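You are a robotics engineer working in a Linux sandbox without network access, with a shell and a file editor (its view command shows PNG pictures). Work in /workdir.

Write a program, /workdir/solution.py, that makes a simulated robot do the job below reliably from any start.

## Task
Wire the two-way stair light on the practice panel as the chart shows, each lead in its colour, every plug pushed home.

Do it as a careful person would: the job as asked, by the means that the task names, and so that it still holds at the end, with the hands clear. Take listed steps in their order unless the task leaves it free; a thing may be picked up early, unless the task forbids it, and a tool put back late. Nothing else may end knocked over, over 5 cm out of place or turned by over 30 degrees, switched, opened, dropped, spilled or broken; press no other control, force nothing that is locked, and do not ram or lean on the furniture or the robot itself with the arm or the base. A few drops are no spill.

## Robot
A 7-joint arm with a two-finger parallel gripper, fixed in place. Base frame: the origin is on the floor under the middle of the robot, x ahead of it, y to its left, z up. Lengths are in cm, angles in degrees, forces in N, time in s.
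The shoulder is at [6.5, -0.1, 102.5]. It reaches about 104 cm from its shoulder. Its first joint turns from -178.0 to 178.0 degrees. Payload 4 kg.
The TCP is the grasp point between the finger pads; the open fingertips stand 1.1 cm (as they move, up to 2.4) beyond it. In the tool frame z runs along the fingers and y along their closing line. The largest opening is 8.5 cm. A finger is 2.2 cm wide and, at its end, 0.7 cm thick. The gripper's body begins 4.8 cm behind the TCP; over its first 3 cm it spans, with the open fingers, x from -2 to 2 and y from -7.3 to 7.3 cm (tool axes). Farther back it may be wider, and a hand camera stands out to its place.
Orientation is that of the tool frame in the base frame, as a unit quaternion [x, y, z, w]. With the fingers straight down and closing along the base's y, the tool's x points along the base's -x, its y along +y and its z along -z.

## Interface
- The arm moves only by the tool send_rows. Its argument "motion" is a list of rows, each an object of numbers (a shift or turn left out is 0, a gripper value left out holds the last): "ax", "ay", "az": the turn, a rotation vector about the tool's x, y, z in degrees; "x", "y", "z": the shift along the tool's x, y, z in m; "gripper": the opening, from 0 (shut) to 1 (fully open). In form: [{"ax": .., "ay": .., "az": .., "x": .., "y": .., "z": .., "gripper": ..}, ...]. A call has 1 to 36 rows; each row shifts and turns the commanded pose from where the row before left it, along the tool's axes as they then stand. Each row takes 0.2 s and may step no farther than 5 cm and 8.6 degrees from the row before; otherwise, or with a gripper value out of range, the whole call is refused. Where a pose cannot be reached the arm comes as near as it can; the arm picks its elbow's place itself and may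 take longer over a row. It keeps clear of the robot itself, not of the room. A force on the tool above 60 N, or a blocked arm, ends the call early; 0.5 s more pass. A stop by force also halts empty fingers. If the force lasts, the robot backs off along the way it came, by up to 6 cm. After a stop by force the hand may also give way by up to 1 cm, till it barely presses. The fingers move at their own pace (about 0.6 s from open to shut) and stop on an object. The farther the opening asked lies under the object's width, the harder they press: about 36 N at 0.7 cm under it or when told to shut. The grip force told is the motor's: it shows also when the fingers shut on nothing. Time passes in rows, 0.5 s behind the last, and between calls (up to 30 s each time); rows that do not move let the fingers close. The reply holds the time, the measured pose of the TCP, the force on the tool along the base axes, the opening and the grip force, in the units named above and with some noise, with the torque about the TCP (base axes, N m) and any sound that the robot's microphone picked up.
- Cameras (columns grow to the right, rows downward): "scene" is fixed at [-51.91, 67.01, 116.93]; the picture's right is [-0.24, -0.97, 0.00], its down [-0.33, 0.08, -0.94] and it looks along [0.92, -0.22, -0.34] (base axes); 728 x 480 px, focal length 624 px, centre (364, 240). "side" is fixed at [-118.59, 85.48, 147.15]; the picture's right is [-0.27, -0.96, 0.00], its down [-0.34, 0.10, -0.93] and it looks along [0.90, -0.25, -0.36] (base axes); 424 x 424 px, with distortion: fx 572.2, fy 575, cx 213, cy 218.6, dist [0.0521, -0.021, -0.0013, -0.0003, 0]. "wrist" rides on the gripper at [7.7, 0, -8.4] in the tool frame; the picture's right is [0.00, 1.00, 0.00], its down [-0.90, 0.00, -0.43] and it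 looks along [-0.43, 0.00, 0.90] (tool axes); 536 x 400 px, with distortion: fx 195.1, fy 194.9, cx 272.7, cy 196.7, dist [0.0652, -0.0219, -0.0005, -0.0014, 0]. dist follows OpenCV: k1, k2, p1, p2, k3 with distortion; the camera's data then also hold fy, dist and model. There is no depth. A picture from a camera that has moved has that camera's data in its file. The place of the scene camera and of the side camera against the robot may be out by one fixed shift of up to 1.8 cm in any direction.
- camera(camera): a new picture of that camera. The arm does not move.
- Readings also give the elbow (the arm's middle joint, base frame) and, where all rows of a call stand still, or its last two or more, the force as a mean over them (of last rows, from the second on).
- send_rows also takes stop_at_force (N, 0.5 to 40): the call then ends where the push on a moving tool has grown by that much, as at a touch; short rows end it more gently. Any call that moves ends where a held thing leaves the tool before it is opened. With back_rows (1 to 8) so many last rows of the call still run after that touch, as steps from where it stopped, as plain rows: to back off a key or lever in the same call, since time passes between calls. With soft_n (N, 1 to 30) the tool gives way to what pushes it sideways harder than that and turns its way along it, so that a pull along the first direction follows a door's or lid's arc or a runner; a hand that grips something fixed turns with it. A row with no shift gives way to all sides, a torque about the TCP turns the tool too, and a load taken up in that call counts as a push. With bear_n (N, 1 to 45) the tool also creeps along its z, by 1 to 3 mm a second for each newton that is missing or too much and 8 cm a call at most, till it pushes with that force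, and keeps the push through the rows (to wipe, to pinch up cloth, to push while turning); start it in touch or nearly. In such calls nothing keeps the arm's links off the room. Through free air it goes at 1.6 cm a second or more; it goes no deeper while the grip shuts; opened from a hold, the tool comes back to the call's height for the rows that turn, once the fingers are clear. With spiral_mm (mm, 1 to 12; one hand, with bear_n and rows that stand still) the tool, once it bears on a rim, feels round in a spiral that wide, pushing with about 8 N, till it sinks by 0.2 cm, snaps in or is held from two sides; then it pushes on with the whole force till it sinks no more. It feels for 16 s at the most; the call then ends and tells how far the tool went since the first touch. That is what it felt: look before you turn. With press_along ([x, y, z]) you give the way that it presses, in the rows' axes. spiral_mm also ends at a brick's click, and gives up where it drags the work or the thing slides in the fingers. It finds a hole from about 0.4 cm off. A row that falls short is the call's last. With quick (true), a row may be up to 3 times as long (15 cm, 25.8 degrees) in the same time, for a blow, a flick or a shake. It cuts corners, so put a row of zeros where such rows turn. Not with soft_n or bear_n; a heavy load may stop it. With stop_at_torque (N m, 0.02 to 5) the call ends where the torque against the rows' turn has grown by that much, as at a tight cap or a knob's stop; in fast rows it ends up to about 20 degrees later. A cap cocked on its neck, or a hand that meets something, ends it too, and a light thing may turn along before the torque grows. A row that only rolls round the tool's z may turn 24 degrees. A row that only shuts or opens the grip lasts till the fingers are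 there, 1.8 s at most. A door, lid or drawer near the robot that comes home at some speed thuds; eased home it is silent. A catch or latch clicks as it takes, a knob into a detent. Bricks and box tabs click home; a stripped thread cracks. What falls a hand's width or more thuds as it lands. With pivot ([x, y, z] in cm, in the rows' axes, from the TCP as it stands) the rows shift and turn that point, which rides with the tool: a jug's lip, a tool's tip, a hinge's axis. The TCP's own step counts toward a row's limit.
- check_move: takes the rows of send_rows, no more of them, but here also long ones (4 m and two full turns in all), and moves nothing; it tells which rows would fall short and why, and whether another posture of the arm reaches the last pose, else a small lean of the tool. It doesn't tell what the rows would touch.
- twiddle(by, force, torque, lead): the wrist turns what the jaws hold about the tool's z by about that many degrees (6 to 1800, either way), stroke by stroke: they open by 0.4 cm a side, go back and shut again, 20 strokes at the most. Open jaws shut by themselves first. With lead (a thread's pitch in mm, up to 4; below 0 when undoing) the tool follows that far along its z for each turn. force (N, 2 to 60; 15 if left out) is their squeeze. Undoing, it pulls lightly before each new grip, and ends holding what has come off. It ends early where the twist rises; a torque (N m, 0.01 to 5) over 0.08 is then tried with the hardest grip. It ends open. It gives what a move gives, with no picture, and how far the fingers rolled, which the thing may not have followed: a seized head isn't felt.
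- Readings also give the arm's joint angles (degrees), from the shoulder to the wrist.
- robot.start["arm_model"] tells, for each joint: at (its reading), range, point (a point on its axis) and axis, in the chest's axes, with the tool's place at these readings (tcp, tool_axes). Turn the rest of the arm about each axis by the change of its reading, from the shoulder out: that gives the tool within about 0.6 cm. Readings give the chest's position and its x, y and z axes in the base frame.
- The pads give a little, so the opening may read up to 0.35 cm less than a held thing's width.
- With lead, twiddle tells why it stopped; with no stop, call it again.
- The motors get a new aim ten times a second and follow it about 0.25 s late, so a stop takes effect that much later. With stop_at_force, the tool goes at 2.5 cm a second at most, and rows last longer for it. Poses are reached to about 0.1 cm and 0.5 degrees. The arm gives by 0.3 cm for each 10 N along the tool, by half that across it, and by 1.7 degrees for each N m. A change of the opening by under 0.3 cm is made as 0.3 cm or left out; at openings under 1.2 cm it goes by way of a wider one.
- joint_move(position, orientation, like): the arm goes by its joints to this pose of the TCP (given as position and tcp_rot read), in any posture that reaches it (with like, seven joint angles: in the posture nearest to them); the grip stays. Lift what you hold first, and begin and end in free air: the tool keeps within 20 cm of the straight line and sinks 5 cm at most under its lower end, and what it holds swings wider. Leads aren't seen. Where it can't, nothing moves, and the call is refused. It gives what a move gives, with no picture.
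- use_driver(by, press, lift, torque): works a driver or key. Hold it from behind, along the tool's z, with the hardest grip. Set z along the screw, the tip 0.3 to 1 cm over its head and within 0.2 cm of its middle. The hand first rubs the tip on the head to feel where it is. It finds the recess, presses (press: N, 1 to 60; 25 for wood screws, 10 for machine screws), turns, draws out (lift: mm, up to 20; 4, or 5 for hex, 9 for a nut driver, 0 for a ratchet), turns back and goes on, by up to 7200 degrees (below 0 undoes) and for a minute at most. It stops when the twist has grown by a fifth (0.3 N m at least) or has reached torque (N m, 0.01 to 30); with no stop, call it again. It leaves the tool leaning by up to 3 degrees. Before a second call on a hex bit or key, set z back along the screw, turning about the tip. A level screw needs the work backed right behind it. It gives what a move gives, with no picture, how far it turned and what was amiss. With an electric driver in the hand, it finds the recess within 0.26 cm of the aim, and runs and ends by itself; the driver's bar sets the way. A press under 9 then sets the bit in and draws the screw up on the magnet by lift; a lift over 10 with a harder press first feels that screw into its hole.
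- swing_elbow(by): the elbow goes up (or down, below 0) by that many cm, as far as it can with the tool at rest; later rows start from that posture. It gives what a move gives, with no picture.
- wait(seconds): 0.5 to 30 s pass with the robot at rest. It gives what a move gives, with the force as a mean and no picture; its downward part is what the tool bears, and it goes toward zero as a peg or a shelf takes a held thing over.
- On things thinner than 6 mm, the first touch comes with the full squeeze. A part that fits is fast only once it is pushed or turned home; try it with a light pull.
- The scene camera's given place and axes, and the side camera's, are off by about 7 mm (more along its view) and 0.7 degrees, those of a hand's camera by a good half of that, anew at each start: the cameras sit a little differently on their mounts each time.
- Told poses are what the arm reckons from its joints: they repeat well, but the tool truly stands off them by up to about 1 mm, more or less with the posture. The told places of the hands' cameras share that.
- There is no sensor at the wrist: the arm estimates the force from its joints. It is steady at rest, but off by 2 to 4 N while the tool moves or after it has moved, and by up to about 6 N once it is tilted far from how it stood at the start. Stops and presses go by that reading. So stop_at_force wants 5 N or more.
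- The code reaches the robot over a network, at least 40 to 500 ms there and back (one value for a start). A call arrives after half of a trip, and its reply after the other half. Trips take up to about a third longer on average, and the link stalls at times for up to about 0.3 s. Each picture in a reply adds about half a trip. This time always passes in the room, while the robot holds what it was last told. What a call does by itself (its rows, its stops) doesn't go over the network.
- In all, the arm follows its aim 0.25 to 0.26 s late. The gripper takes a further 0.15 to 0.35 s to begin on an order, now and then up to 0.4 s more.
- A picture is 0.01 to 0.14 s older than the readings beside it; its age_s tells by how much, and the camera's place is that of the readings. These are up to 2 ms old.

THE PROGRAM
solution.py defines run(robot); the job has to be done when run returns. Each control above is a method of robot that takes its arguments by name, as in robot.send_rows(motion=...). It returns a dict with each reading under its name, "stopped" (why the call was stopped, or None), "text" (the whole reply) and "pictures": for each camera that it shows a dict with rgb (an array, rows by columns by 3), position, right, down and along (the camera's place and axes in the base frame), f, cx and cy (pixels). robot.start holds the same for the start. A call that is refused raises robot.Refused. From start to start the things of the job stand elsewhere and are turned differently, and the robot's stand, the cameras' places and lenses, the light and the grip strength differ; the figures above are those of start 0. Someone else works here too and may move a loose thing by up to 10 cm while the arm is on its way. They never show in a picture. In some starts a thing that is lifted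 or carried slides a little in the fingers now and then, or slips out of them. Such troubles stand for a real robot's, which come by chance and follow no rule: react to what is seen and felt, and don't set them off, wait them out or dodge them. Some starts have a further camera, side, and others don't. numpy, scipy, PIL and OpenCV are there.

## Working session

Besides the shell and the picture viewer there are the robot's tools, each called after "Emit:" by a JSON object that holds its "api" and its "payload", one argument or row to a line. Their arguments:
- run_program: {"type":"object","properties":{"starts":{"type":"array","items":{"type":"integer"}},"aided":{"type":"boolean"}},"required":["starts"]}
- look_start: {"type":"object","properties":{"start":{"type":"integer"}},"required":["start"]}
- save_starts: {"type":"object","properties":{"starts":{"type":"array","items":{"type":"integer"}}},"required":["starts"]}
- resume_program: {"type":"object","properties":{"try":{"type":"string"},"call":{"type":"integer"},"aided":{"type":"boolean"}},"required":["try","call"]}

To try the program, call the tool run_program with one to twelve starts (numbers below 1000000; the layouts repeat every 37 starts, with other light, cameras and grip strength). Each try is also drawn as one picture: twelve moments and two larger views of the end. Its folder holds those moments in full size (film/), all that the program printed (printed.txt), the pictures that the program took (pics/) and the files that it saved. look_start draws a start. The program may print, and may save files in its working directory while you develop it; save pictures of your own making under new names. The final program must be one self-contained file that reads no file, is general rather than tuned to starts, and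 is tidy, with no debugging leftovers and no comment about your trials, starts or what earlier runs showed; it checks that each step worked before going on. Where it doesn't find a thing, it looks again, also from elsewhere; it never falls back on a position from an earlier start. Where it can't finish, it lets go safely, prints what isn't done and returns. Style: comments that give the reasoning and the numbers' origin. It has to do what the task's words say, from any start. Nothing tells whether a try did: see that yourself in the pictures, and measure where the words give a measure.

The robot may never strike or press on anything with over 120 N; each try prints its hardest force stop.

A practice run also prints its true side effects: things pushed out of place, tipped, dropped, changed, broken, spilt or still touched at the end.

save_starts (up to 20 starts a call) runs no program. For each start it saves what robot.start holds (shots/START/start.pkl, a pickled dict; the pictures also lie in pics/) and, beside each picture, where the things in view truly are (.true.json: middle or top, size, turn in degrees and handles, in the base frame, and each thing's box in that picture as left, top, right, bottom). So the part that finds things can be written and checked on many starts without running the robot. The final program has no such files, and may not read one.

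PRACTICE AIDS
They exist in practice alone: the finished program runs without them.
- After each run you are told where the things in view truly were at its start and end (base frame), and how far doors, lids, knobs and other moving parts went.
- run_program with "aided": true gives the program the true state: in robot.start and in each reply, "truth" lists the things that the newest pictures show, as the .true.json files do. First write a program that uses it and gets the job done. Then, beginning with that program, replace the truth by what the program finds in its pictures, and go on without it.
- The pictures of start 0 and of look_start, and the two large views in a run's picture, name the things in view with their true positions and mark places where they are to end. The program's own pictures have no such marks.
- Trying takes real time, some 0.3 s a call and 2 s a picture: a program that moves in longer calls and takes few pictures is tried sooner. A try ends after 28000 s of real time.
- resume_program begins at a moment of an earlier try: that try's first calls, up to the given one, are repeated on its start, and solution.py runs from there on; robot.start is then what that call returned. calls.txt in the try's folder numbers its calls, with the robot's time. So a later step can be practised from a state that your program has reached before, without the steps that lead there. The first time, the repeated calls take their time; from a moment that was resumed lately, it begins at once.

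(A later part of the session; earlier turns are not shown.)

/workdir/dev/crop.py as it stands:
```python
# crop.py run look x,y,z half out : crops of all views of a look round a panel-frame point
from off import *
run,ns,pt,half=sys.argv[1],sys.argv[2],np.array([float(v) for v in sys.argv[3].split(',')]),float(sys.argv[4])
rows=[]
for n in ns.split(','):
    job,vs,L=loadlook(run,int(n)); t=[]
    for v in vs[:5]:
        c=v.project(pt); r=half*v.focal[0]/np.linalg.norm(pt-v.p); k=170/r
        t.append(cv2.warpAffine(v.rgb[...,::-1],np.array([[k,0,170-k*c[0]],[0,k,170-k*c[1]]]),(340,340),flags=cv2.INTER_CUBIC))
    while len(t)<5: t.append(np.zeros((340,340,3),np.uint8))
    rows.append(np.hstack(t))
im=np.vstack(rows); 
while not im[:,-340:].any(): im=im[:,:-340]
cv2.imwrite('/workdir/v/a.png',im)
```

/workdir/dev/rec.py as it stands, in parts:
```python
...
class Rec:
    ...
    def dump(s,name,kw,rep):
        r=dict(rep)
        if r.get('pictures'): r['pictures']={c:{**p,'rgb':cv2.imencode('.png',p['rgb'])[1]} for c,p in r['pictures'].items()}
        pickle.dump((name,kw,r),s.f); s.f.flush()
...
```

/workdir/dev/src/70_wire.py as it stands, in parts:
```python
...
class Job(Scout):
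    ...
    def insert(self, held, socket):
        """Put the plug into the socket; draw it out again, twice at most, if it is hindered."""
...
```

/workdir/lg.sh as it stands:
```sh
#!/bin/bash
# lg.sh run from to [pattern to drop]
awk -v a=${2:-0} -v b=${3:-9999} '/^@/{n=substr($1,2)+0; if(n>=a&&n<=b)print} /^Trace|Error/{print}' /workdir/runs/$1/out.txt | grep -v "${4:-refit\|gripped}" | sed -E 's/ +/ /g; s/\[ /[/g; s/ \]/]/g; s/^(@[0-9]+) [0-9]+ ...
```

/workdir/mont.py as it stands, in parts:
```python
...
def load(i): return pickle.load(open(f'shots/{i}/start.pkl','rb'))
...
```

View /workdir/runs/019_start21/film.png

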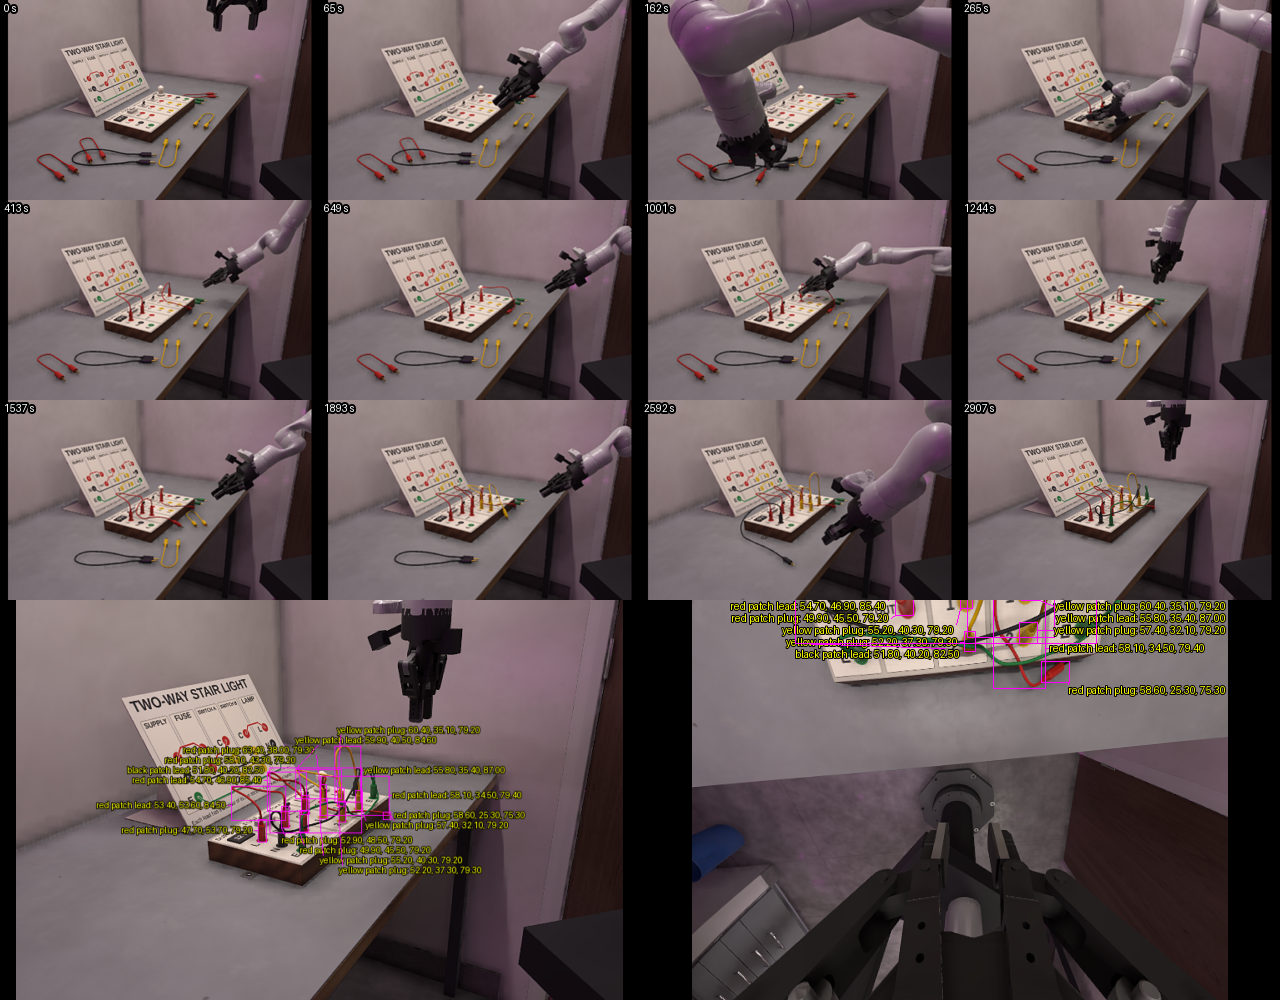

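```bash
cd /workdir/dev; W=170 bash ../lg.sh 019_start21 420 600 "refit\|gripped\|gaps\|pushed\|eased\|spiral\|lowered"; ls ../runs/019_start21 | tr '\n' ' '; cat crops.py; python crop.py 019_start21 300,331,388,419 8,-4,0 14; ls -t ../v | head -3
```

```text
@448 found [lamp L] [5.92 -7 -1] [r[13.6 -8.7 -3.3][0.81 0.59 -0] q0.94]
@448 plan c6.1 r[7.4 4.2 1.2][0 0 -1] q1.00 a64 d1.1 m0 pick[66 0 64] -> switch B C [8.6 3.2 5.3] [140 0 64] n7
@478 found [lamp L] [5.92 -7 -1] [r[9.9 -7.9 -3.3][-0.96 0.29 0] q0.91]
@478 plan c6.0 r[7.4 4.2 1.2][0 0 -1] q1.00 a48 d1.1 m0 pick[30 0 48] -> switch B C [7.6 2.8 5.9] [100 0 48] n7
@507 found [lamp L] [5.92 -7 -1] [r[8.2 -8.9 -2.6][-0.95 -0.03 -0.32] q0.91]
@507 plan c5.1 r[7.4 4.2 1.2][0 0 -1] q1.00 a64 d1.1 m0 pick[42 0 64] -> switch B C [7.9 2.8 5.3] [110 0 64] n7
@541 found [lamp L] [5.92 -7 -1] [r[11.8 -7.8 -2.2][0.92 0.09 -0.39] q0.74 | r[-12.8 9.2 10.2][0.33 0.43 0.84] q0.76]
@541 plan c2.9 r[7.4 4.2 1.2][0 0 -1] q1.00 a64 d1.1 m0 pick[54 0 64] -> switch B C [8.2 2.9 5.3] [120 0 64] n7
@575 found [lamp L] [5.92 -7 -1] [r[10.8 -7.7 -2.1][0.91 0.02 -0.42] q0.77]
@575 plan c3.8 r[7.4 4.2 1.2][0 0 -1] q1.00 a64 d1.1 m0 pick[78 0 64] -> switch B C [8.6 3.2 5.3] [140 0 64] n7
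calls.txt film film.png look042.pkl look055.pkl look083.pkl look1005.pkl look1034.pkl look1056.pkl look1077.pkl look1103.pkl look1125.pkl look114.pkl look1145.pkl look1177.pkl look1209.pkl look1240.pkl look1274.pkl look1296.pkl look1329.pkl look142.pkl look176.pkl look212.pkl look242.pkl look265.pkl look300.pkl look331.pkl look359.pkl look388.pkl look419.pkl look448.pkl look478.pkl look507.pkl look541.pkl look575.pkl look603.pkl look638.pkl look667.pkl look701.pkl look733.pkl look767.pkl look800.pkl look826.pkl look856.pkl look877.pkl look911.pkl look940.pkl look962.pkl look984.pkl out.txt pics printed.txt rec.pkl solution.py # crops.py run:look:x,y,z ...  (one row each)
from off import *
rows=[]; half=float(sys.argv[1]); S=130
for a in sys.argv[2:]:
    run,n,pt=a.split(':'); pt=np.array([float(v) for v in pt.split(',')])
    job,vs,L=loadlook(run,int(n)); t=[]
    for v in vs[:4]:
        c=v.project(pt); r=half*v.focal[0]/np.linalg.norm(pt-v.p); k=S/r
        t.append(cv2.warpAffine(v.rgb[...,::-1],np.array([[k,0,S-k*c[0]],[0,k,S-k*c[1]]]),(2*S,2*S),flags=cv2.INTER_CUBIC))
    while len(t)<4: t.append(np.zeros((2*S,2*S,3),np.uint8))
    im=np.hstack(t); cv2.putText(im,run[9:]+':'+n,(2,14),0,0.5,(255,0,0),1); rows.append(im)
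cv2.imwrite('/workdir/v/a.png',np.vstack(rows))
a.png
s5.png
s6.png
```

View /workdir/v/a.png

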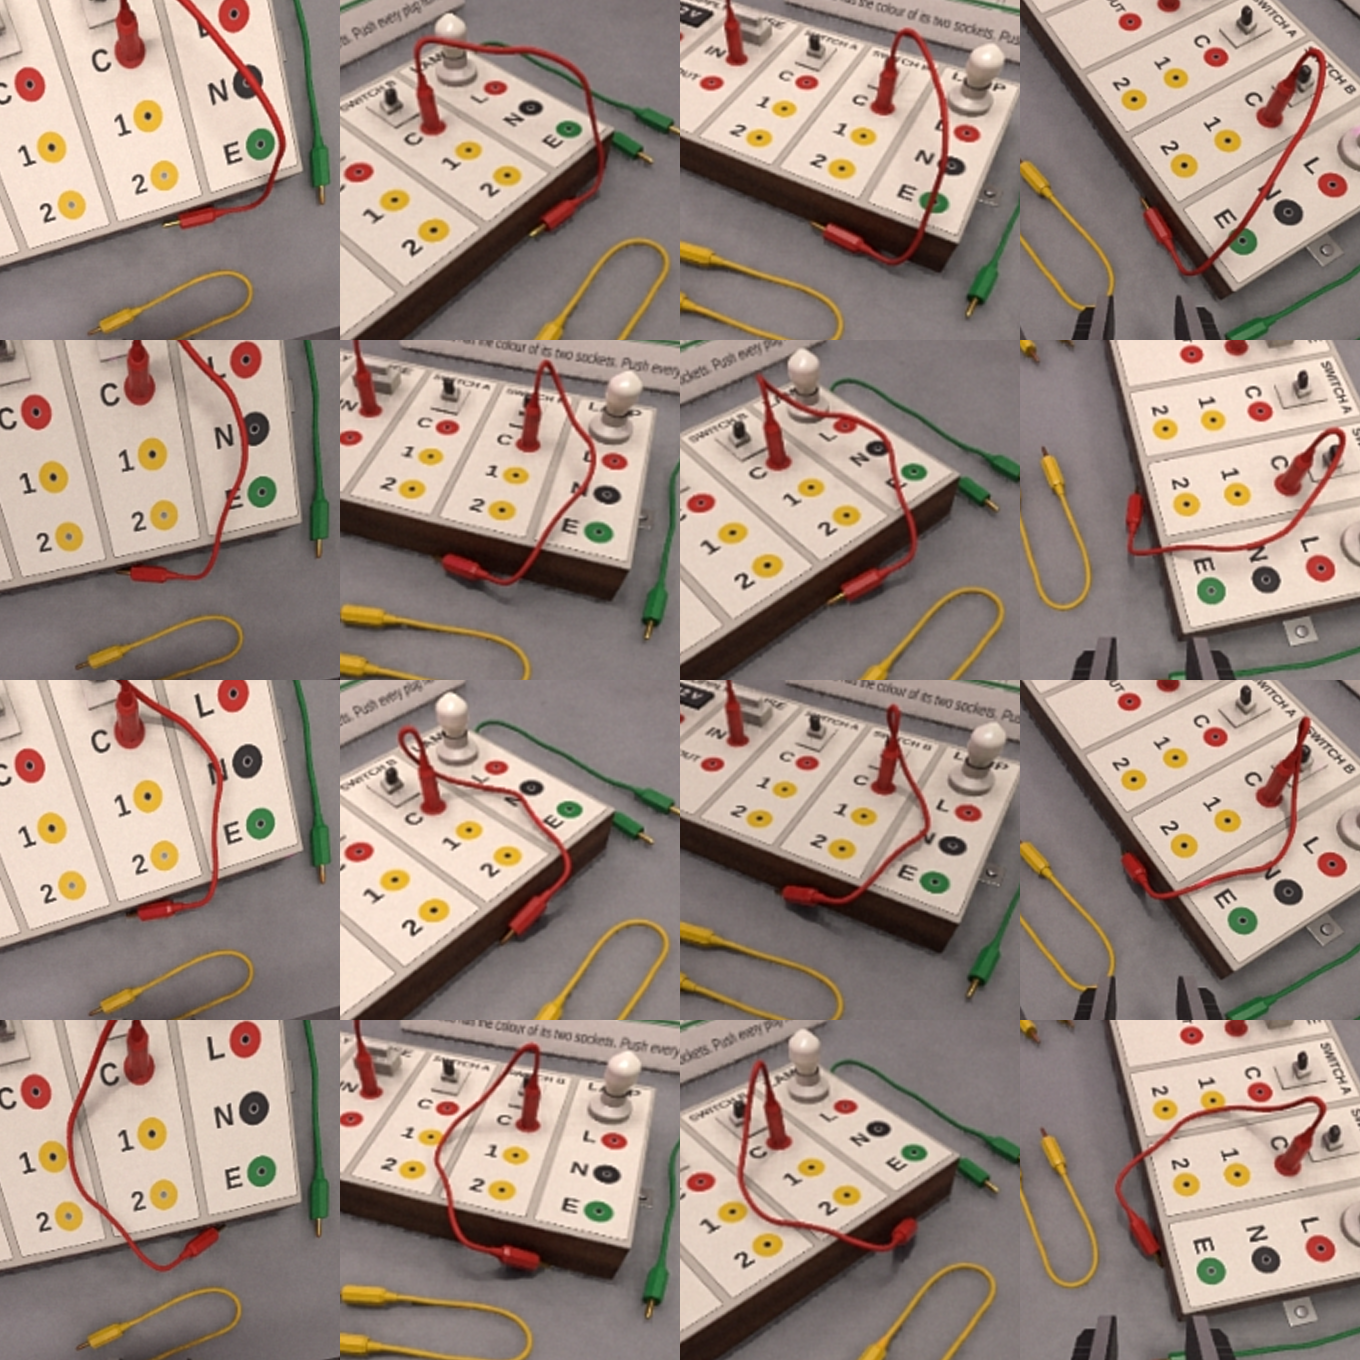

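```bash
cd /workdir/dev; cat > stats.py <<'EOF'
import re,sys,glob
rows=[]
for run in sorted(sum([glob.glob('/workdir/runs/%s_*'%a) for a in sys.argv[1:]],[])):
    cur=None; free=0
    for l in open(run+'/out.txt'):
        if not l.startswith('@'): continue
        w=l.split(); k=w[2]
        num=lambda s:[float(x) for x in re.findall(r'-?\d+\.?\d*',s)]
        if k=='found': free=l.split('[')[1].count('|')+1
        if k=='plan':
            m=re.search(r'plan c(\S+) (\w)\[(.*?)\]\[(.*?)\] q(\S+) a(\d+) d(\S+) m(\d+) pick\[(.*?)\] -> (.*?) \[(.*?)\] \[(.*?)\] n(\d+)',l)
            cur=dict(run=run.split('/')[-1],n=w[0],col=m[2],p=num(m[3]),ax=num(m[4]),a=int(m[6]),d=float(m[7]),pick=num(m[9]),sock=m[10],h=num(m[12])[0],nw=int(m[13]),first=free==2,low=[],push=[],tr='',lev=0,went=False); rows.append(cur)
        if cur is None: continue
        if k=='gripped': cur['went']=True
        if k=='lowered': cur['low'].append(float(w[3]))
        if k=='levered': cur['lev']+=1
        if k=='pushed':
            v=num(l.split('pushed')[1]); cur['push'].append((v[2],v[3],'snap' in l))
        if k=='trouble': cur['tr']=' '.join(w[3:])[:28]; cur=None
import pickle; pickle.dump(rows,open('/tmp/rows.pkl','wb'))
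EOF
python stats.py 012 013 019; python - <<'EOF'
import pickle,collections,numpy as np
R=[r for r in pickle.load(open('/tmp/rows.pkl','rb')) if r['low']]
def bad(r): return bool(r['tr'])
def show(name,key,sel=lambda r:True):
    c=collections.defaultdict(lambda:[0,0,0])
    for r in R:
        if sel(r): k=key(r); c[k][0]+=1; c[k][1]+=bad(r); c[k][2]+= (r['low'][0]<0.3)
    print(name,'  '.join('%s:%d/%d(rim%d)'%(k,v[1],v[0],v[2]) for k,v in sorted(c.items())))
ins=lambda r:r['ax'][2]<-0.9 and r['p'][2]>1
kind=lambda r:('sock' if ins(r) else ('long' if r['col'] in 'bg' else 'short')+('1' if r['first'] else '2'))
show('kind',kind)
show('depth',lambda r:r['d'],lambda r:not ins(r))
show('angle',lambda r:r['a'],lambda r:not ins(r))
show('angle d.5',lambda r:r['a'],lambda r:not ins(r) and r['d']==.5)
s1=lambda r:kind(r)=='short1'
show('short1 heading',lambda r:int(r['h']//20*20),s1)
show('short1 socket',lambda r:r['sock'],s1)
show('short1 angle',lambda r:r['a'],s1)
show('short1 roll',lambda r:int(abs(r['pick'][1])//6*6),s1)
for r in R:
    if bad(r): print(r['run'],r['n'],kind(r),r['col'],'a%d d%.1f'%(r['a'],r['d']),r['sock'],'h%d'%r['h'],'pick',r['pick'][:2],r['low'],'lev',r['lev'],' '.join('%.0f/%.2f%s'%(f,d,'*'*s) for f,d,s in r['push']),r['tr'][:14])
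EOF
```

```text
kind long1:1/56(rim2)  long2:3/56(rim8)  short1:24/153(rim34)  short2:4/139(rim21)  sock:8/49(rim5)
depth 0.5:28/278(rim45)  0.8:1/33(rim6)  1.1:3/93(rim14)
angle 48:0/12(rim3)  56:2/12(rim3)  64:23/288(rim50)  72:6/79(rim7)  80:1/13(rim2)
angle d.5 48:0/3(rim1)  56:2/4(rim2)  64:19/179(rim33)  72:6/79(rim7)  80:1/13(rim2)
short1 heading 20:2/9(rim3)  40:4/27(rim4)  60:3/20(rim3)  80:0/21(rim4)  100:6/21(rim11)  120:7/43(rim7)  140:2/12(rim2)
short1 socket fuse IN:0/20(rim8)  fuse OUT:5/29(rim4)  lamp L:3/15(rim0)  supply L:0/8(rim1)  switch A 1:6/15(rim4)  switch A 2:4/23(rim5)  switch B 1:3/20(rim3)  switch B 2:2/7(rim3)  switch B C:1/16(rim6)
short1 angle 48:0/2(rim0)  56:2/3(rim2)  64:15/95(rim26)  72:6/50(rim4)  80:1/3(rim2)
short1 roll 0:22/147(rim33)  12:2/5(rim1)  18:0/1(rim0)
012_start1 @346 short1 y a64 d0.5 switch A 2 h110 pick [179.0, -0.0] [0.03] lev 0 11/0.49 19/0.49 24/0.51 31/0.53 34/0.70 25/2.04 the plug did n
013_start10 @329 short1 y a64 d0.5 switch A 1 h120 pick [155.0, -0.0] [0.58] lev 0 10/1.12 16/1.21 22/1.41 24/1.74 34/1.84 42/1.88 something is c
013_start13 @211 short1 r a72 d0.5 fuse OUT h60 pick [62.0, 0.0] [0.57] lev 0 14/1.03 20/1.05 25/1.06 30/1.31 34/1.48 40/1.85 the plug did n
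013_start13 @243 sock r a64 d1.1 fuse OUT h130 pick [138.0, 0.0] [0.68] lev 0 14/0.91 18/1.02 24/1.21 30/1.28 34/1.56 41/1.74 47/1.76 46/1.75 something is c
013_start13 @279 sock r a56 d1.1 fuse OUT h30 pick [30.0, 0.0] [0.86] lev 0 8/1.26 13/1.71 26/1.77 31/1.81 37/1.83 44/1.87 something is c
013_start13 @311 sock r a64 d1.1 fuse OUT h170 pick [174.0, 0.0] [0.61] lev 0 12/1.57 19/1.60 26/1.69 28/1.96 the plug did n
013_start16 @111 short1 r a64 d0.5 switch B C h110 pick [109.0, -0.0] [-0.16, -0.01, 0.04] lev 0 13/0.45 19/0.46 26/0.43 30/0.49 32/0.90 29/1.96 the plug did n
013_start16 @152 sock r a64 d1.1 switch B C h60 pick [42.0, 0.0] [0.84] lev 0 3/1.55 12/1.92 the plug did n
013_start16 @318 short1 y a56 d0.5 switch B 1 h40 pick [23.0, 0.0] [-0.04, 0.26, 0.33] lev 0 12/0.71 21/0.72 25/0.85 30/0.96 33/1.19 28/2.16 the plug did n
013_start16 @361 sock y a56 d1.1 switch B 1 h90 pick [102.0, 0.0] [1.01] lev 0 8/1.30 18/1.43 25/1.43 22/2.14 the plug did n
013_start16 @554 long2 b a64 d0.5 lamp N h90 pick [74.0, 0.0] [0.43] lev 0 11/0.92 18/1.02 21/1.41 23/1.96 the plug did n
013_start16 @644 long2 g a64 d0.5 supply E h50 pick [112.0, -0.0] [0.8] lev 0 7/1.28 16/1.50 17/1.95 the plug did n
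013_start4 @119 short1 r a72 d0.5 lamp L h120 pick [116.0, -0.0] [0.51] lev 0 12/0.99 20/0.99 25/0.99 27/1.31 34/1.71 42/1.73 48/1.77 49/1.77 something is c
013_start4 @900 short1 y a64 d0.5 switch B 2 h30 pick [-33.0, 0.0] [0.09, 0.3, 0.32] lev 0 14/0.67 20/0.66 26/0.71 29/0.96 28/1.53 36/2.16 the plug did n
013_start4 @938 sock y a64 d1.1 switch B 2 h110 pick [114.0, 0.0] [0.91] lev 0 8/1.26 19/1.33 26/1.34 31/1.35 36/1.39 35/2.02 the plug did n
013_start5 @367 short1 y a64 d0.5 switch A 2 h130 pick [176.0, -0.0] [0.1] lev 0 12/0.66 21/0.72 26/0.74 30/0.77 25/1.74 42/1.79 46/1.83 47/1.85 something is c
013_start5 @412 short1 y a80 d0.5 switch B 2 h110 pick [-174.0, -0.0] [0.24] lev 0 15/0.63 20/0.63 27/0.65 32/0.66 39/0.65 46/0.61 35/1.38 40/2.04 the plug did n
013_start5 @448 sock y a64 d1.1 switch B 2 h50 pick [42.0, 0.0] [0.93] lev 0 4/1.54 12/1.95 the plug did n
013_start7 @455 short1 y a64 d0.5 switch A 1 h150 pick [170.0, -0.0] [-0.31, 0.24] lev 0 12/0.60 23/0.60 26/0.59 32/0.59 29/1.20 34/1.80 47/1.80 46/1.80 something is c
013_start8 @143 short2 r a64 d1.1 lamp L h90 pick [101.0, -19.0] [0.66] lev 0 13/1.30 12/1.71* there is no wa
019_start16 @268 short2 y a64 d1.1 switch A 1 h110 pick [88.0, 12.0] [0.07] lev 0 13/0.57 20/0.57 26/0.58 31/0.60 34/0.87 26/2.01 the plug did n
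019_start17 @257 short1 r a64 d0.5 fuse OUT h60 pick [68.0, 0.0] [0.56] lev 0 13/1.08 17/1.14 23/1.33 30/1.34 36/1.50 42/1.57* something is c
019_start17 @293 short1 r a72 d0.5 fuse OUT h120 pick [94.0, -0.0] [-0.39] lev 0 13/0.98 19/0.98 25/0.98 31/0.97 31/1.37 43/1.47 43/1.60 43/1.90 the plug did n
019_start17 @594 short1 y a72 d0.5 switch A 2 h120 pick [179.0, -12.0] [0.6] lev 0  the plug did n
019_start18 @377 short1 y a64 d0.5 switch A 1 h120 pick [-179.0, -0.0] [0.56] lev 0 11/1.09 18/1.18 24/1.26 24/1.77 34/2.06 something is c
019_start18 @440 short2 y a64 d0.8 switch A 1 h70 pick [63.0, -21.0] [0.84] lev 0 12/0.83 19/0.83 24/0.83 28/0.95 23/2.02 38/2.22 something is c
019_start21 @142 short1 r a72 d0.5 lamp L h120 pick [119.0, -0.0] [0.67] lev 0 10/1.04 18/1.04 23/1.06 25/1.36 33/1.46 39/1.66 46/1.68 3/1.65 something is c
019_start21 @176 short1 r a72 d0.5 lamp L h150 pick [22.0, 0.0] [0.53] lev 0 10/1.02 17/1.02 24/1.04 29/1.04 35/1.09 31/2.04 the plug did n
019_start21 @212 sock r a48 d1.1 lamp L h140 pick [78.0, 0.0] [-0.53, -0.29] lev 0  the arm was st
019_start21 @733 short1 y a64 d0.5 switch A 1 h110 pick [-158.0, -0.0] [0.08, 0.55] lev 1 16/0.73 19/0.73 25/0.73 29/0.81 22/1.91 the plug did n
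019_start21 @877 short2 y a64 d1.1 switch B 2 h60 pick [56.0, 0.0] [0.66] lev 0 12/1.35 20/1.44 25/1.46 30/1.55 34/1.66* something is c
019_start21 @1177 long2 b a64 d0.5 lamp N h90 pick [72.0, 0.0] [0.02] lev 0 8/0.98 16/1.10 20/1.18 24/1.81 31/2.11 the plug did n
019_start22 @351 short1 y a64 d0.5 switch A 1 h60 pick [16.0, 0.0] [0.65] lev 0 13/1.14 20/1.24 25/1.29 29/1.49 37/1.65 43/1.66 49/1.69 49/1.70 something is c
019_start22 @401 short1 y a64 d0.5 switch B 1 h40 pick [1.0, 0.0] [0.12] lev 0 13/0.55 18/0.55 26/0.56 31/0.59 38/0.59 43/0.60 45/0.61 44/0.62 something is c
019_start22 @443 short1 y a64 d0.5 switch B 1 h100 pick [32.0, 0.0] [0.35] lev 1 16/0.67 21/0.68 25/0.68 31/0.64 38/0.64 44/0.63 48/0.66 48/0.68 something is c
019_start22 @483 short1 y a64 d0.5 switch A 1 h110 pick [44.0, 12.0] [0.23] lev 0  the plug did n
019_start22 @629 short1 y a56 d0.5 switch A 2 h50 pick [-73.0, 0.0] [-0.27] lev 1 13/0.97 17/1.05 24/1.06 32/1.05 37/1.13 32/1.89 44/1.90 43/1.89 something is c
019_start23 @213 short1 r a64 d0.5 fuse OUT h50 pick [60.0, 0.0] [0.74] lev 0 8/1.15 17/1.33 25/1.48 26/1.78 38/1.85 43/1.89 45/1.89 45/1.90 something is c
019_start23 @261 short1 r a64 d0.5 fuse OUT h30 pick [32.0, 0.0] [0.2] lev 0 15/0.58 21/0.60 26/0.61 34/0.64 35/0.83 21/2.06 the plug did n
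019_start23 @508 long1 b a64 d0.5 supply N h60 pick [118.0, -0.0] [0.46] lev 0 13/0.95 18/1.06 26/1.09 25/1.66 30/2.11 the plug did n
```

```bash
cd /workdir; W=200 bash lg.sh 019_start21 930 1180 "refit\|gripped\|gaps\|pushed\|eased\|spiral\|lowered\|trouble"; echo; W=200 bash lg.sh 019_start25 410 560 "refit\|gripped\|gaps\|pushed\|eased\|spiral\|lowered\|trouble";  echo; W=200 bash lg.sh 019_start19 190 290 "refit\|gripped\|gaps\|pushed\|eased\|spiral\|lowered\|trouble"
```

```text
@940 found [supply N | lamp N] [-26.68 -10.03 -3.34] [b[-28.7 -12 -3.3][0.66 -0.75 0] q0.76]
@940 plan c16.7 b[-28.7 -12 -3.3][0.66 -0.75 0] q0.76 a72 d0.5 m0 pick[131 0 -18] -> supply N [-14.8 -2.1 4.5] [90 0 72] n5
@946 rolled [-0.06 -0.12 -1.76] 6.47
@962 found [supply N | lamp N] [-30 -10.38 0] [b[-28.7 -12 -3.3][0.67 -0.74 0] q0.75]
@962 plan c21.6 b[-28.7 -12 -3.3][0.67 -0.74 0] q0.75 a72 d0.5 m0 pick[132 0 -18] -> supply N [-14.8 -2.1 4.5] [90 0 72] n5
@968 rolled [0.05 -0.01 -1.63] 6.44
@984 found [supply N | lamp N] [-30.09 -10.5 0] [b[-28.6 -12 -3.3][0.69 -0.73 0] q0.74]
@984 plan c23.5 b[-28.6 -12 -3.3][0.69 -0.73 0] q0.74 a72 d0.5 m0 pick[133 0 -18] -> supply N [-14.8 -2.1 4.5] [90 0 72] n5
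@990 rolled [0.06 -0.06 -1.56] 6.44
@1005 found [supply N | lamp N] [-30.03 -10.46 0] [b[-28.6 -12 -3.3][0.7 -0.72 0] q0.72]
@1005 plan c29.1 b[-28.6 -12 -3.3][0.7 -0.72 0] q0.72 a72 d0.5 m0 pick[134 0 -18] -> supply N [-14.8 -2.1 4.5] [90 0 72] n5
@1015 rolled [-0.04 0.04 -1.74] 6.47
@1034 found [supply N | lamp N] [-29.86 -10.68 0] [b[-28.6 -12.1 -3.3][0.68 -0.73 0] q0.74]
@1034 plan c29.3 b[-28.6 -12.1 -3.3][0.68 -0.73 0] q0.74 a72 d0.5 m0 pick[133 0 -18] -> supply N [-14.8 -2.1 4.5] [90 0 72] n5
@1040 rolled [-0.06 -0.17 -1.4] 6.44
@1056 found [supply N | lamp N] [-29.87 -10.51 0] [b[-28.5 -12.1 -3.3][0.69 -0.72 0] q0.73]
@1056 plan c32.2 b[-28.5 -12.1 -3.3][0.69 -0.72 0] q0.73 a72 d0.5 m0 pick[134 0 -18] -> supply N [-14.8 -2.1 4.5] [90 0 72] n5
@1062 rolled [-0.06 -0.06 -1.49] 6.44
@1077 found [supply N | lamp N] [-29.73 -10.7 0] [b[-28.6 -12.1 -3.3][0.68 -0.73 0] q0.73]
@1077 plan c36.1 b[-28.6 -12.1 -3.3][0.68 -0.73 0] q0.73 a72 d0.5 m0 pick[133 0 -18] -> supply N [-14.8 -2.1 4.5] [90 0 72] n5
@1087 rolled [-0.04 -0.16 -1.62] 6.44
@1103 found [supply N | lamp N] [-29.86 -10.51 0] [b[-28.6 -12.1 -3.3][0.66 -0.75 0] q0.76]
@1103 plan c37.1 b[-28.6 -12.1 -3.3][0.66 -0.75 0] q0.76 a72 d0.5 m0 pick[131 0 -18] -> supply N [-14.8 -2.1 4.5] [90 0 72] n5
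@1109 rolled [-0.07 -0.06 -1.48] 6.44
@1125 found [supply N | lamp N] [-29.87 -10.65 0] [b[-28.7 -12.1 -3.3][0.66 -0.75 0] q0.74]
@1125 plan c40.0 b[-28.7 -12.1 -3.3][0.66 -0.75 0] q0.74 a72 d0.5 m0 pick[132 0 -18] -> supply N [-14.8 -2.1 4.5] [90 0 72] n5
@1145 found [supply N | lamp N] [-29.6 -11.08 -0] [b[-26.4 -11.6 -3.3][0.47 -0.88 0] q0.82 | b[-29 -11.5 -3.3][0.55 -0.83 0] q0.88]
@1145 plan c16.1 b[-26.4 -11.6 -3.3][0.47 -0.88 0] q0.82 a72 d0.5 m0 pick[118 0 -18] -> supply N [-14.8 -2.1 4.5] [90 0 72] n5
@1177 found [lamp N] [-26.38 -11.56 -3.33] [b[-29.6 -12.2 -3.3][-0.32 -0.95 0] q0.89]
@1177 plan c6.1 b[-29.6 -12.2 -3.3][-0.32 -0.95 0] q0.89 a64 d0.5 m0 pick[72 0 -26] -> lamp N [14.8 -2.1 4.8] [90 0 64] n5

@447 found [supply N | lamp N] [-27.69 -22.87 -2.02] [b[-25.1 -10.7 -3.3][-0.28 -0.96 0] q0.73]
@460 found [supply N | lamp N] [-25.06 -10.7 -3.33] [b[-25.1 -10.6 -3.3][-0.27 -0.96 0] q0.76]
@460 plan c12.5 b[-25.1 -10.6 -3.3][-0.27 -0.96 0] q0.76 a64 d0.5 m0 pick[74 0 -26] -> supply N [-15.5 -2 4.8] [70 0 64] n5
@466 rolled [0.11 0.02 -1.5] 6.44
@481 found [supply N | lamp N] [-24.58 -8.24 0] [b[-25.7 -10.8 -3.3][0.18 -0.98 0] q0.78 | b[-24.4 -10 -3.3][-0.04 -1 0] q0.86]
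@481 plan c14.7 b[-24.4 -10 -3.3][-0.04 -1 0] q0.86 a64 d0.5 m0 pick[88 0 -26] -> supply N [-15.5 -2 4.8] [70 0 64] n5
@488 rolled [-0.11 -0.04 -1.3] 6.44
@503 found [supply N | lamp N] [-24.17 -7.48 0] [b[-25.9 -10.8 -3.3][0.16 -0.99 0] q0.77 | b[-24.4 -10 -3.3][-0.04 -1 0] q0.86]
@503 plan c18.1 b[-24.4 -10 -3.3][-0.04 -1 0] q0.86 a64 d0.5 m0 pick[88 0 -26] -> supply N [-15.5 -2 4.8] [70 0 64] n5
@510 rolled [0.01 -0.29 -1.37] 6.44
@532 found [supply N | lamp N] [-24.31 -7.47 0] [b[-26.2 -11 -3.3][0.14 -0.99 0] q0.79 | b[-24.3 -9.9 -3.3][-0.02 -1 0] q0.87]
@532 plan c19.1 b[-24.3 -9.9 -3.3][-0.02 -1 0] q0.87 a64 d0.5 m0 pick[89 0 -26] -> supply N [-15.5 -2 4.8] [70 0 64] n5
@538 rolled [-0.21 0.04 -0.96] 6.59
@558 found [supply N | lamp N] [-24.09 -7.35 0] [b[-26.8 -10.8 -3.3][0.21 -0.98 0] q0.82 | b[-24.3 -9.8 -3.3][-0.01 -1 0] q0.84]
@558 plan c13.4 b[-24.3 -9.8 -3.3][-0.01 -1 0] q0.84 a72 d0.5 m0 pick[89 0 -18] -> supply N [-15.5 -2 4.5] [70 0 72] n5

@205 found [switch A C | fuse OUT] [-40.15 3.84 -3.33] [r[-37.8 4.1 -3.3][0.26 -0.97 0] q0.77 | r[-36.2 4.2 -3.3][0.03 -1 0] q0.92]
@205 plan c22.1 r[-36.2 4.2 -3.3][0.03 -1 0] q0.92 a90 d0.5 m0 pick[91 0 -0] -> None [-32 -4.8 -1.2] [90 0 0] n4
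@211 rolled [-0.18 0.02 -1.06] 6.61
@227 found [switch A C | fuse OUT] [-35.96 4.47 0] [r[-38.3 4.1 -3.3][0.2 -0.98 0] q0.86 | r[-36.1 4.2 -3.3][0.02 -1 0] q0.89]
@227 plan c15.2 r[-36.1 4.2 -3.3][0.02 -1 0] q0.89 a90 d0.5 m1 pick[-89 0 0] -> None [-32 -4.8 -1.2] [-90 0 -0] n4
@236 rolled [-0.34 0.03 -1.16] 6.69
@251 found [switch A C | fuse OUT] [-35.87 4.37 0] [r[-38.8 4.1 -3.3][0.17 -0.99 0] q0.88 | r[-36.1 4.2 -3.3][0.03 -1 0] q0.89]
@251 plan c10.7 r[-36.1 4.2 -3.3][0.03 -1 0] q0.89 a90 d0.5 m0 pick[92 0 -0] -> None [-32 -4.8 -1.2] [90 0 0] n4
@272 found [switch A C | fuse OUT] [-32.05 -5.24 -3.36] [r[-41 -0.6 -3.3][-0.65 -0.76 0] q0.94 | r[-32 -5.2 -3.3][-0.06 -1 0] q0.87]
@272 plan c6.2 r[-32 -5.2 -3.3][-0.06 -1 0] q0.87 a72 d0.5 m0 pick[87 0 -18] -> fuse OUT [-6.3 -1.8 4.5] [120 0 72] n7
```

```bash
cd /workdir/dev; python crops.py 6 019_start21:940:-28.7,-12,-3.3 019_start21:1125:-28.7,-12,-3.3 019_start25:460:-25,-10.5,-3.3; grep -E "#(94[1-9]|96[3-9]) " ../runs/019_start21/out.txt | cut -c1-170
```

```text
  #941 check every row is in reach
  #942 send_ 12  t 2091.9 p [26.54, 55.15, 83.02] F [-1.6, 0.2, 1.8] w 2.84 q [81, 65, 32, 43, -21, 93, 25] 
  #943 camera {'camera': 'wrist'} real 2010
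  #944 send_ 3  t 2093.6 p [26.46, 53.55, 78.22] F [-1.9, 0.4, 1.2] w 2.84 q [82, 66, 30, 52, -21, 84, 27] 
  #945 send_ 4 {'stop_at_force': 10} t 2095.3 p [26.54, 53.43, 77.73] F [-0.9, 0.5, 5.2] w 2.84 q [82, 66, 30, 52, -21, 84, 27] stopped in row 4: the force on the tool ch
  #946 send_ 10 {'bear_n': 8} t 2099.4 p [26.41, 53.39, 75.97] F [-0.9, -2.1, 8.6] w 6.47 q [82, 68, 29, 52, -21, 82, 27] 
  #947 send_ 2  t 2100.5 p [26.54, 54.15, 79.28] F [-1.2, 1.1, 0.7] w 6.47 q [82, 66, 30, 48, -20, 87, 26] 
  #948 send_ 1  t 2101.8 p [26.56, 54.14, 79.24] F [-1.3, 1.7, 1.6] w 2.75 q [82, 66, 30, 48, -20, 87, 26] 
  #949 send_ 4  t 2103.3 p [26.59, 56.1, 85.4] F [-1.0, 0.8, 0.9] w 2.75 q [80, 66, 29, 36, -19, 99, 23] 
  #963 check every row is in reach
  #964 send_ 20  t 2144.1 p [26.46, 55.06, 83.04] F [0.6, 1.7, 1.6] w 2.75 q [59, 71, -50, 41, 46, 99, -2] 
  #965 camera {'camera': 'wrist'} real 2042
  #966 send_ 3  t 2146.6 p [26.37, 53.72, 78.26] F [-2.1, -0.4, 1.6] w 2.75 q [56, 73, -52, 48, 49, 93, -6] 
  #967 send_ 4 {'stop_at_force': 10} t 2148.3 p [26.4, 53.51, 77.71] F [0.5, 1.5, 4.2] w 2.75 q [56, 73, -51, 50, 49, 92, -6] stopped in row 4: the force on the tool chan
  #968 send_ 10 {'bear_n': 8} t 2151.2 p [26.43, 53.47, 76.08] F [-1.2, 0.2, 3.9] w 6.44 q [56, 74, -51, 50, 49, 91, -6] 
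  #969 send_ 2  t 2152.4 p [26.39, 54.13, 79.57] F [-2.2, 1.7, -0.8] w 6.44 q [57, 72, -51, 47, 48, 94, -5] 
```

View /workdir/v/a.png

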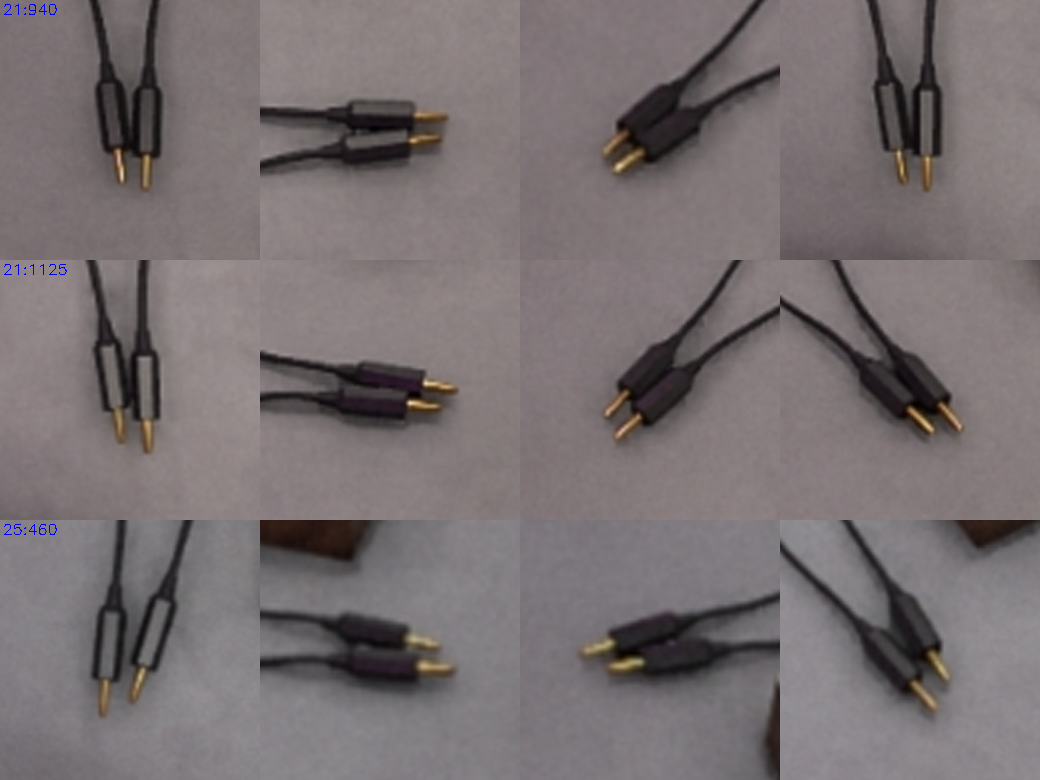

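```bash
cd /workdir; for r in 019_start17 019_start22 019_start26; do echo $r; grep -B7 -m1 "trouble the plug did not arrive: it fell" runs/$r/out.txt | cut -c1-175; grep -B14 -m1 "trouble the plug did not arrive: it fell" runs/$r/out.txt | grep plan | cut -c1-175; done; python - <<'EOF'
import sys; sys.path.insert(0,'/workdir/dev')
import pickle
for r in ['019_start17','019_start22','019_start26']:
    f=open(f'/workdir/runs/{r}/rec.pkl','rb'); n=0
    while True:
        try: name,kw,rep=pickle.load(f)
        except EOFError: break
        if name=='send_rows' and 'short' in rep.get('text',''): print(r,n,len(kw['motion']),[l[:250] for l in rep['text'].splitlines() if 'short' in l])
        n+=1
EOF
```

```text
019_start17
  #62 send_ 3 {'stop_at_force': 10} t 113.1 p [31.72, 54.48, 76.77] F [0.6, -1.1, 1.5] w 2.8 q [52, 74, -37, 39, 27, 89, -33] 
  #63 send_ 1  t 114.4 p [31.71, 54.49, 76.79] F [0.7, -1.1, 1.9] w 1.32 q [52, 74, -37, 39, 27, 89, -33] 
@63 136s gripped 1.32 [-0.03 -0.05  0.01]
  #64 send_ 36  t 120.3 p [26.59, 34.42, 89.77] F [2.9, 0.0, 1.2] w 1.32 q [111, 48, 7, 129, 78, 67, -175] 
  #65 send_ 25  t 121.1 p [26.62, 34.4, 89.76] F [2.7, -0.2, 1.2] w 1.32 q [111, 48, 7, 129, 78, 67, -175] 
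  #66 send_ 1  t 122.3 p [26.62, 34.41, 89.76] F [2.8, -0.2, 1.6] w 2.77 q [111, 48, 7, 129, 78, 67, -175] heard: thud 
  #67 send_ 4  t 123.7 p [20.42, 33.85, 91.76] F [2.2, -0.3, 2.1] w 2.77 q [112, 45, -4, 126, 68, 78, -172] 
@67 163s trouble the plug did not arrive: it fell short
@57 126s plan c14.0 r[-26.8  -2.4  -3.3][-0.08 -1.    0.  ] q0.89 a72 d0.5 m0 pick[ 85.   0. -18.] -> supply L [-16.2   2.6   4.5] [50.  0. 72.] n7
019_start22
  #133 send_ 3 {'stop_at_force': 10} t 299.7 p [61.22, 16.47, 76.89] F [-0.4, 1.0, 2.1] w 2.75 q [1, 80, -70, 48, -114, -100, 171] 
  #134 send_ 1  t 301.0 p [61.27, 16.44, 76.81] F [0.4, 0.1, 0.8] w 1.34 q [1, 80, -70, 48, -114, -100, 171] 
@134 323s gripped 1.34 [ 0.    0.07 -0.01]
  #135 send_ 36  t 307.6 p [45.51, 19.29, 91.17] F [1.3, -1.0, 0.3] w 1.34 q [-25, 121, -151, 126, -85, -103, 175] 
  #136 send_ 26  t 313.7 p [61.32, 16.39, 77.05] F [2.3, -0.8, 0.9] w 1.34 q [0, 85, -83, 48, -102, -106, 168] 
  #137 send_ 1  t 315.0 p [61.31, 16.39, 77.06] F [1.7, 0.0, 0.4] w 2.82 q [0, 85, -83, 47, -102, -106, 169] 
  #138 send_ 4  t 316.5 p [62.94, 17.58, 83.31] F [-0.1, 0.7, 0.1] w 2.82 q [5, 80, -83, 36, -103, -112, 175] 
@138 347s trouble the plug did not arrive: it fell short
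@128 314s plan c13.0 r[26.1 -8.7 -3.3][-0.15 -0.99 -0.  ] q0.88 a72 d0.5 m0 pick[ 81.   0. -18.] -> lamp L [15.9  2.4  4.5] [120.   0.  72.] n7
019_start26
  #109 send_ 3 {'stop_at_force': 10} t 176.4 p [27.8, 31.56, 77.65] F [-1.3, -0.4, 1.7] w 2.76 q [162, -65, 124, 130, 40, 11, -3] 
  #110 send_ 1  t 177.6 p [27.8, 31.55, 77.66] F [-1.4, -0.4, 1.8] w 1.32 q [162, -65, 124, 130, 40, 11, -3] 
@110 205s gripped 1.32 [0.03 0.04 0.05]
  #111 send_ 26  t 181.9 p [30.87, 36.16, 87.98] F [-0.2, -0.2, -1.3] w 1.32 q [176, -53, 94, 123, 74, 52, -87] 
  #112 send_ 13  t 185.2 p [27.79, 31.58, 77.94] F [-1.4, -0.2, 0.4] w 1.32 q [154, -89, 98, 130, 83, 43, -45] 
  #113 send_ 1  t 186.2 p [27.8, 31.57, 77.95] F [-1.4, -0.2, 0.5] w 2.76 q [154, -89, 98, 130, 83, 43, -45] 
  #114 send_ 4  t 187.7 p [29.69, 27.66, 82.78] F [-0.8, 0.1, -0.1] w 2.76 q [146, -86, 89, 129, 68, 50, -35] 
@114 222s trouble the plug did not arrive: it fell short
@104 195s plan c5.3 r[ -9.8 -10.3  -2.2][-0.23 -0.76 -0.6 ] q0.97 a64 d0.5 m0 pick[107.  36.  22.] -> fuse IN [-8.5  2.3  4.8] [60.  0. 64.] n5
019_start17 64 36 ["out of reach, approached as far as the arm can: row 24 (row 24: the arm would meet the robot's body; short by 1.0 cm and 0.0 degrees)"]
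019_start17 65 25 ["out of reach, approached as far as the arm can: row 1 (row 1: the arm would meet the robot's body; short by 1.0 cm and 0.0 degrees)"]
019_start17 539 4 ["out of reach, approached as far as the arm can: row 1 (row 1: the arm would meet the robot's body; short by 2.6 cm and 0.0 degrees)"]
019_start17 540 5 ["out of reach, approached as far as the arm can: row 1 (row 1: the arm would meet the robot's body; short by 3.2 cm and 0.0 degrees)"]
019_start17 567 4 ["out of reach, approached as far as the arm can: row 1 (row 1: the arm would meet the robot's body; short by 1.0 cm and 0.0 degrees)"]
019_start22 19 2 ['out of reach, approached as far as the arm can: row 2 (row 2: joint 5, 7 at its end (1 is at the shoulder); short by 1.2 cm and 0.0 degrees)']
019_start22 135 36 ['out of reach, approached as far as the arm can: row 26 (row 26: joint 7 at its end (1 is at the shoulder); short by 1.1 cm and 2.0 degrees)']
019_start22 615 2 ["out of reach, approached as far as the arm can: row 2 (row 2: the arm would meet the robot's body; short by 1.6 cm and 0.0 degrees)"]
019_start26 111 26 ['out of reach, approached as far as the arm can: row 13 (row 13: joint 1 at its end (1 is at the shoulder); short by 0.6 cm and 3.0 degrees)']
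019_start26 135 4 ["out of reach, approached as far as the arm can: row 1 (row 1: the arm would meet the robot's body; short by 1.9 cm and 0.0 degrees)"]
019_start26 136 5 ["out of reach, approached as far as the arm can: row 1 (row 1: the arm would meet the robot's body; short by 3.1 cm and 0.0 degrees)"]
019_start26 275 4 ['out of reach, approached as far as the arm can: row 1 (row 1: joint 6, 7 at its end (1 is at the shoulder); short by 1.0 cm and 0.0 degrees)']
```

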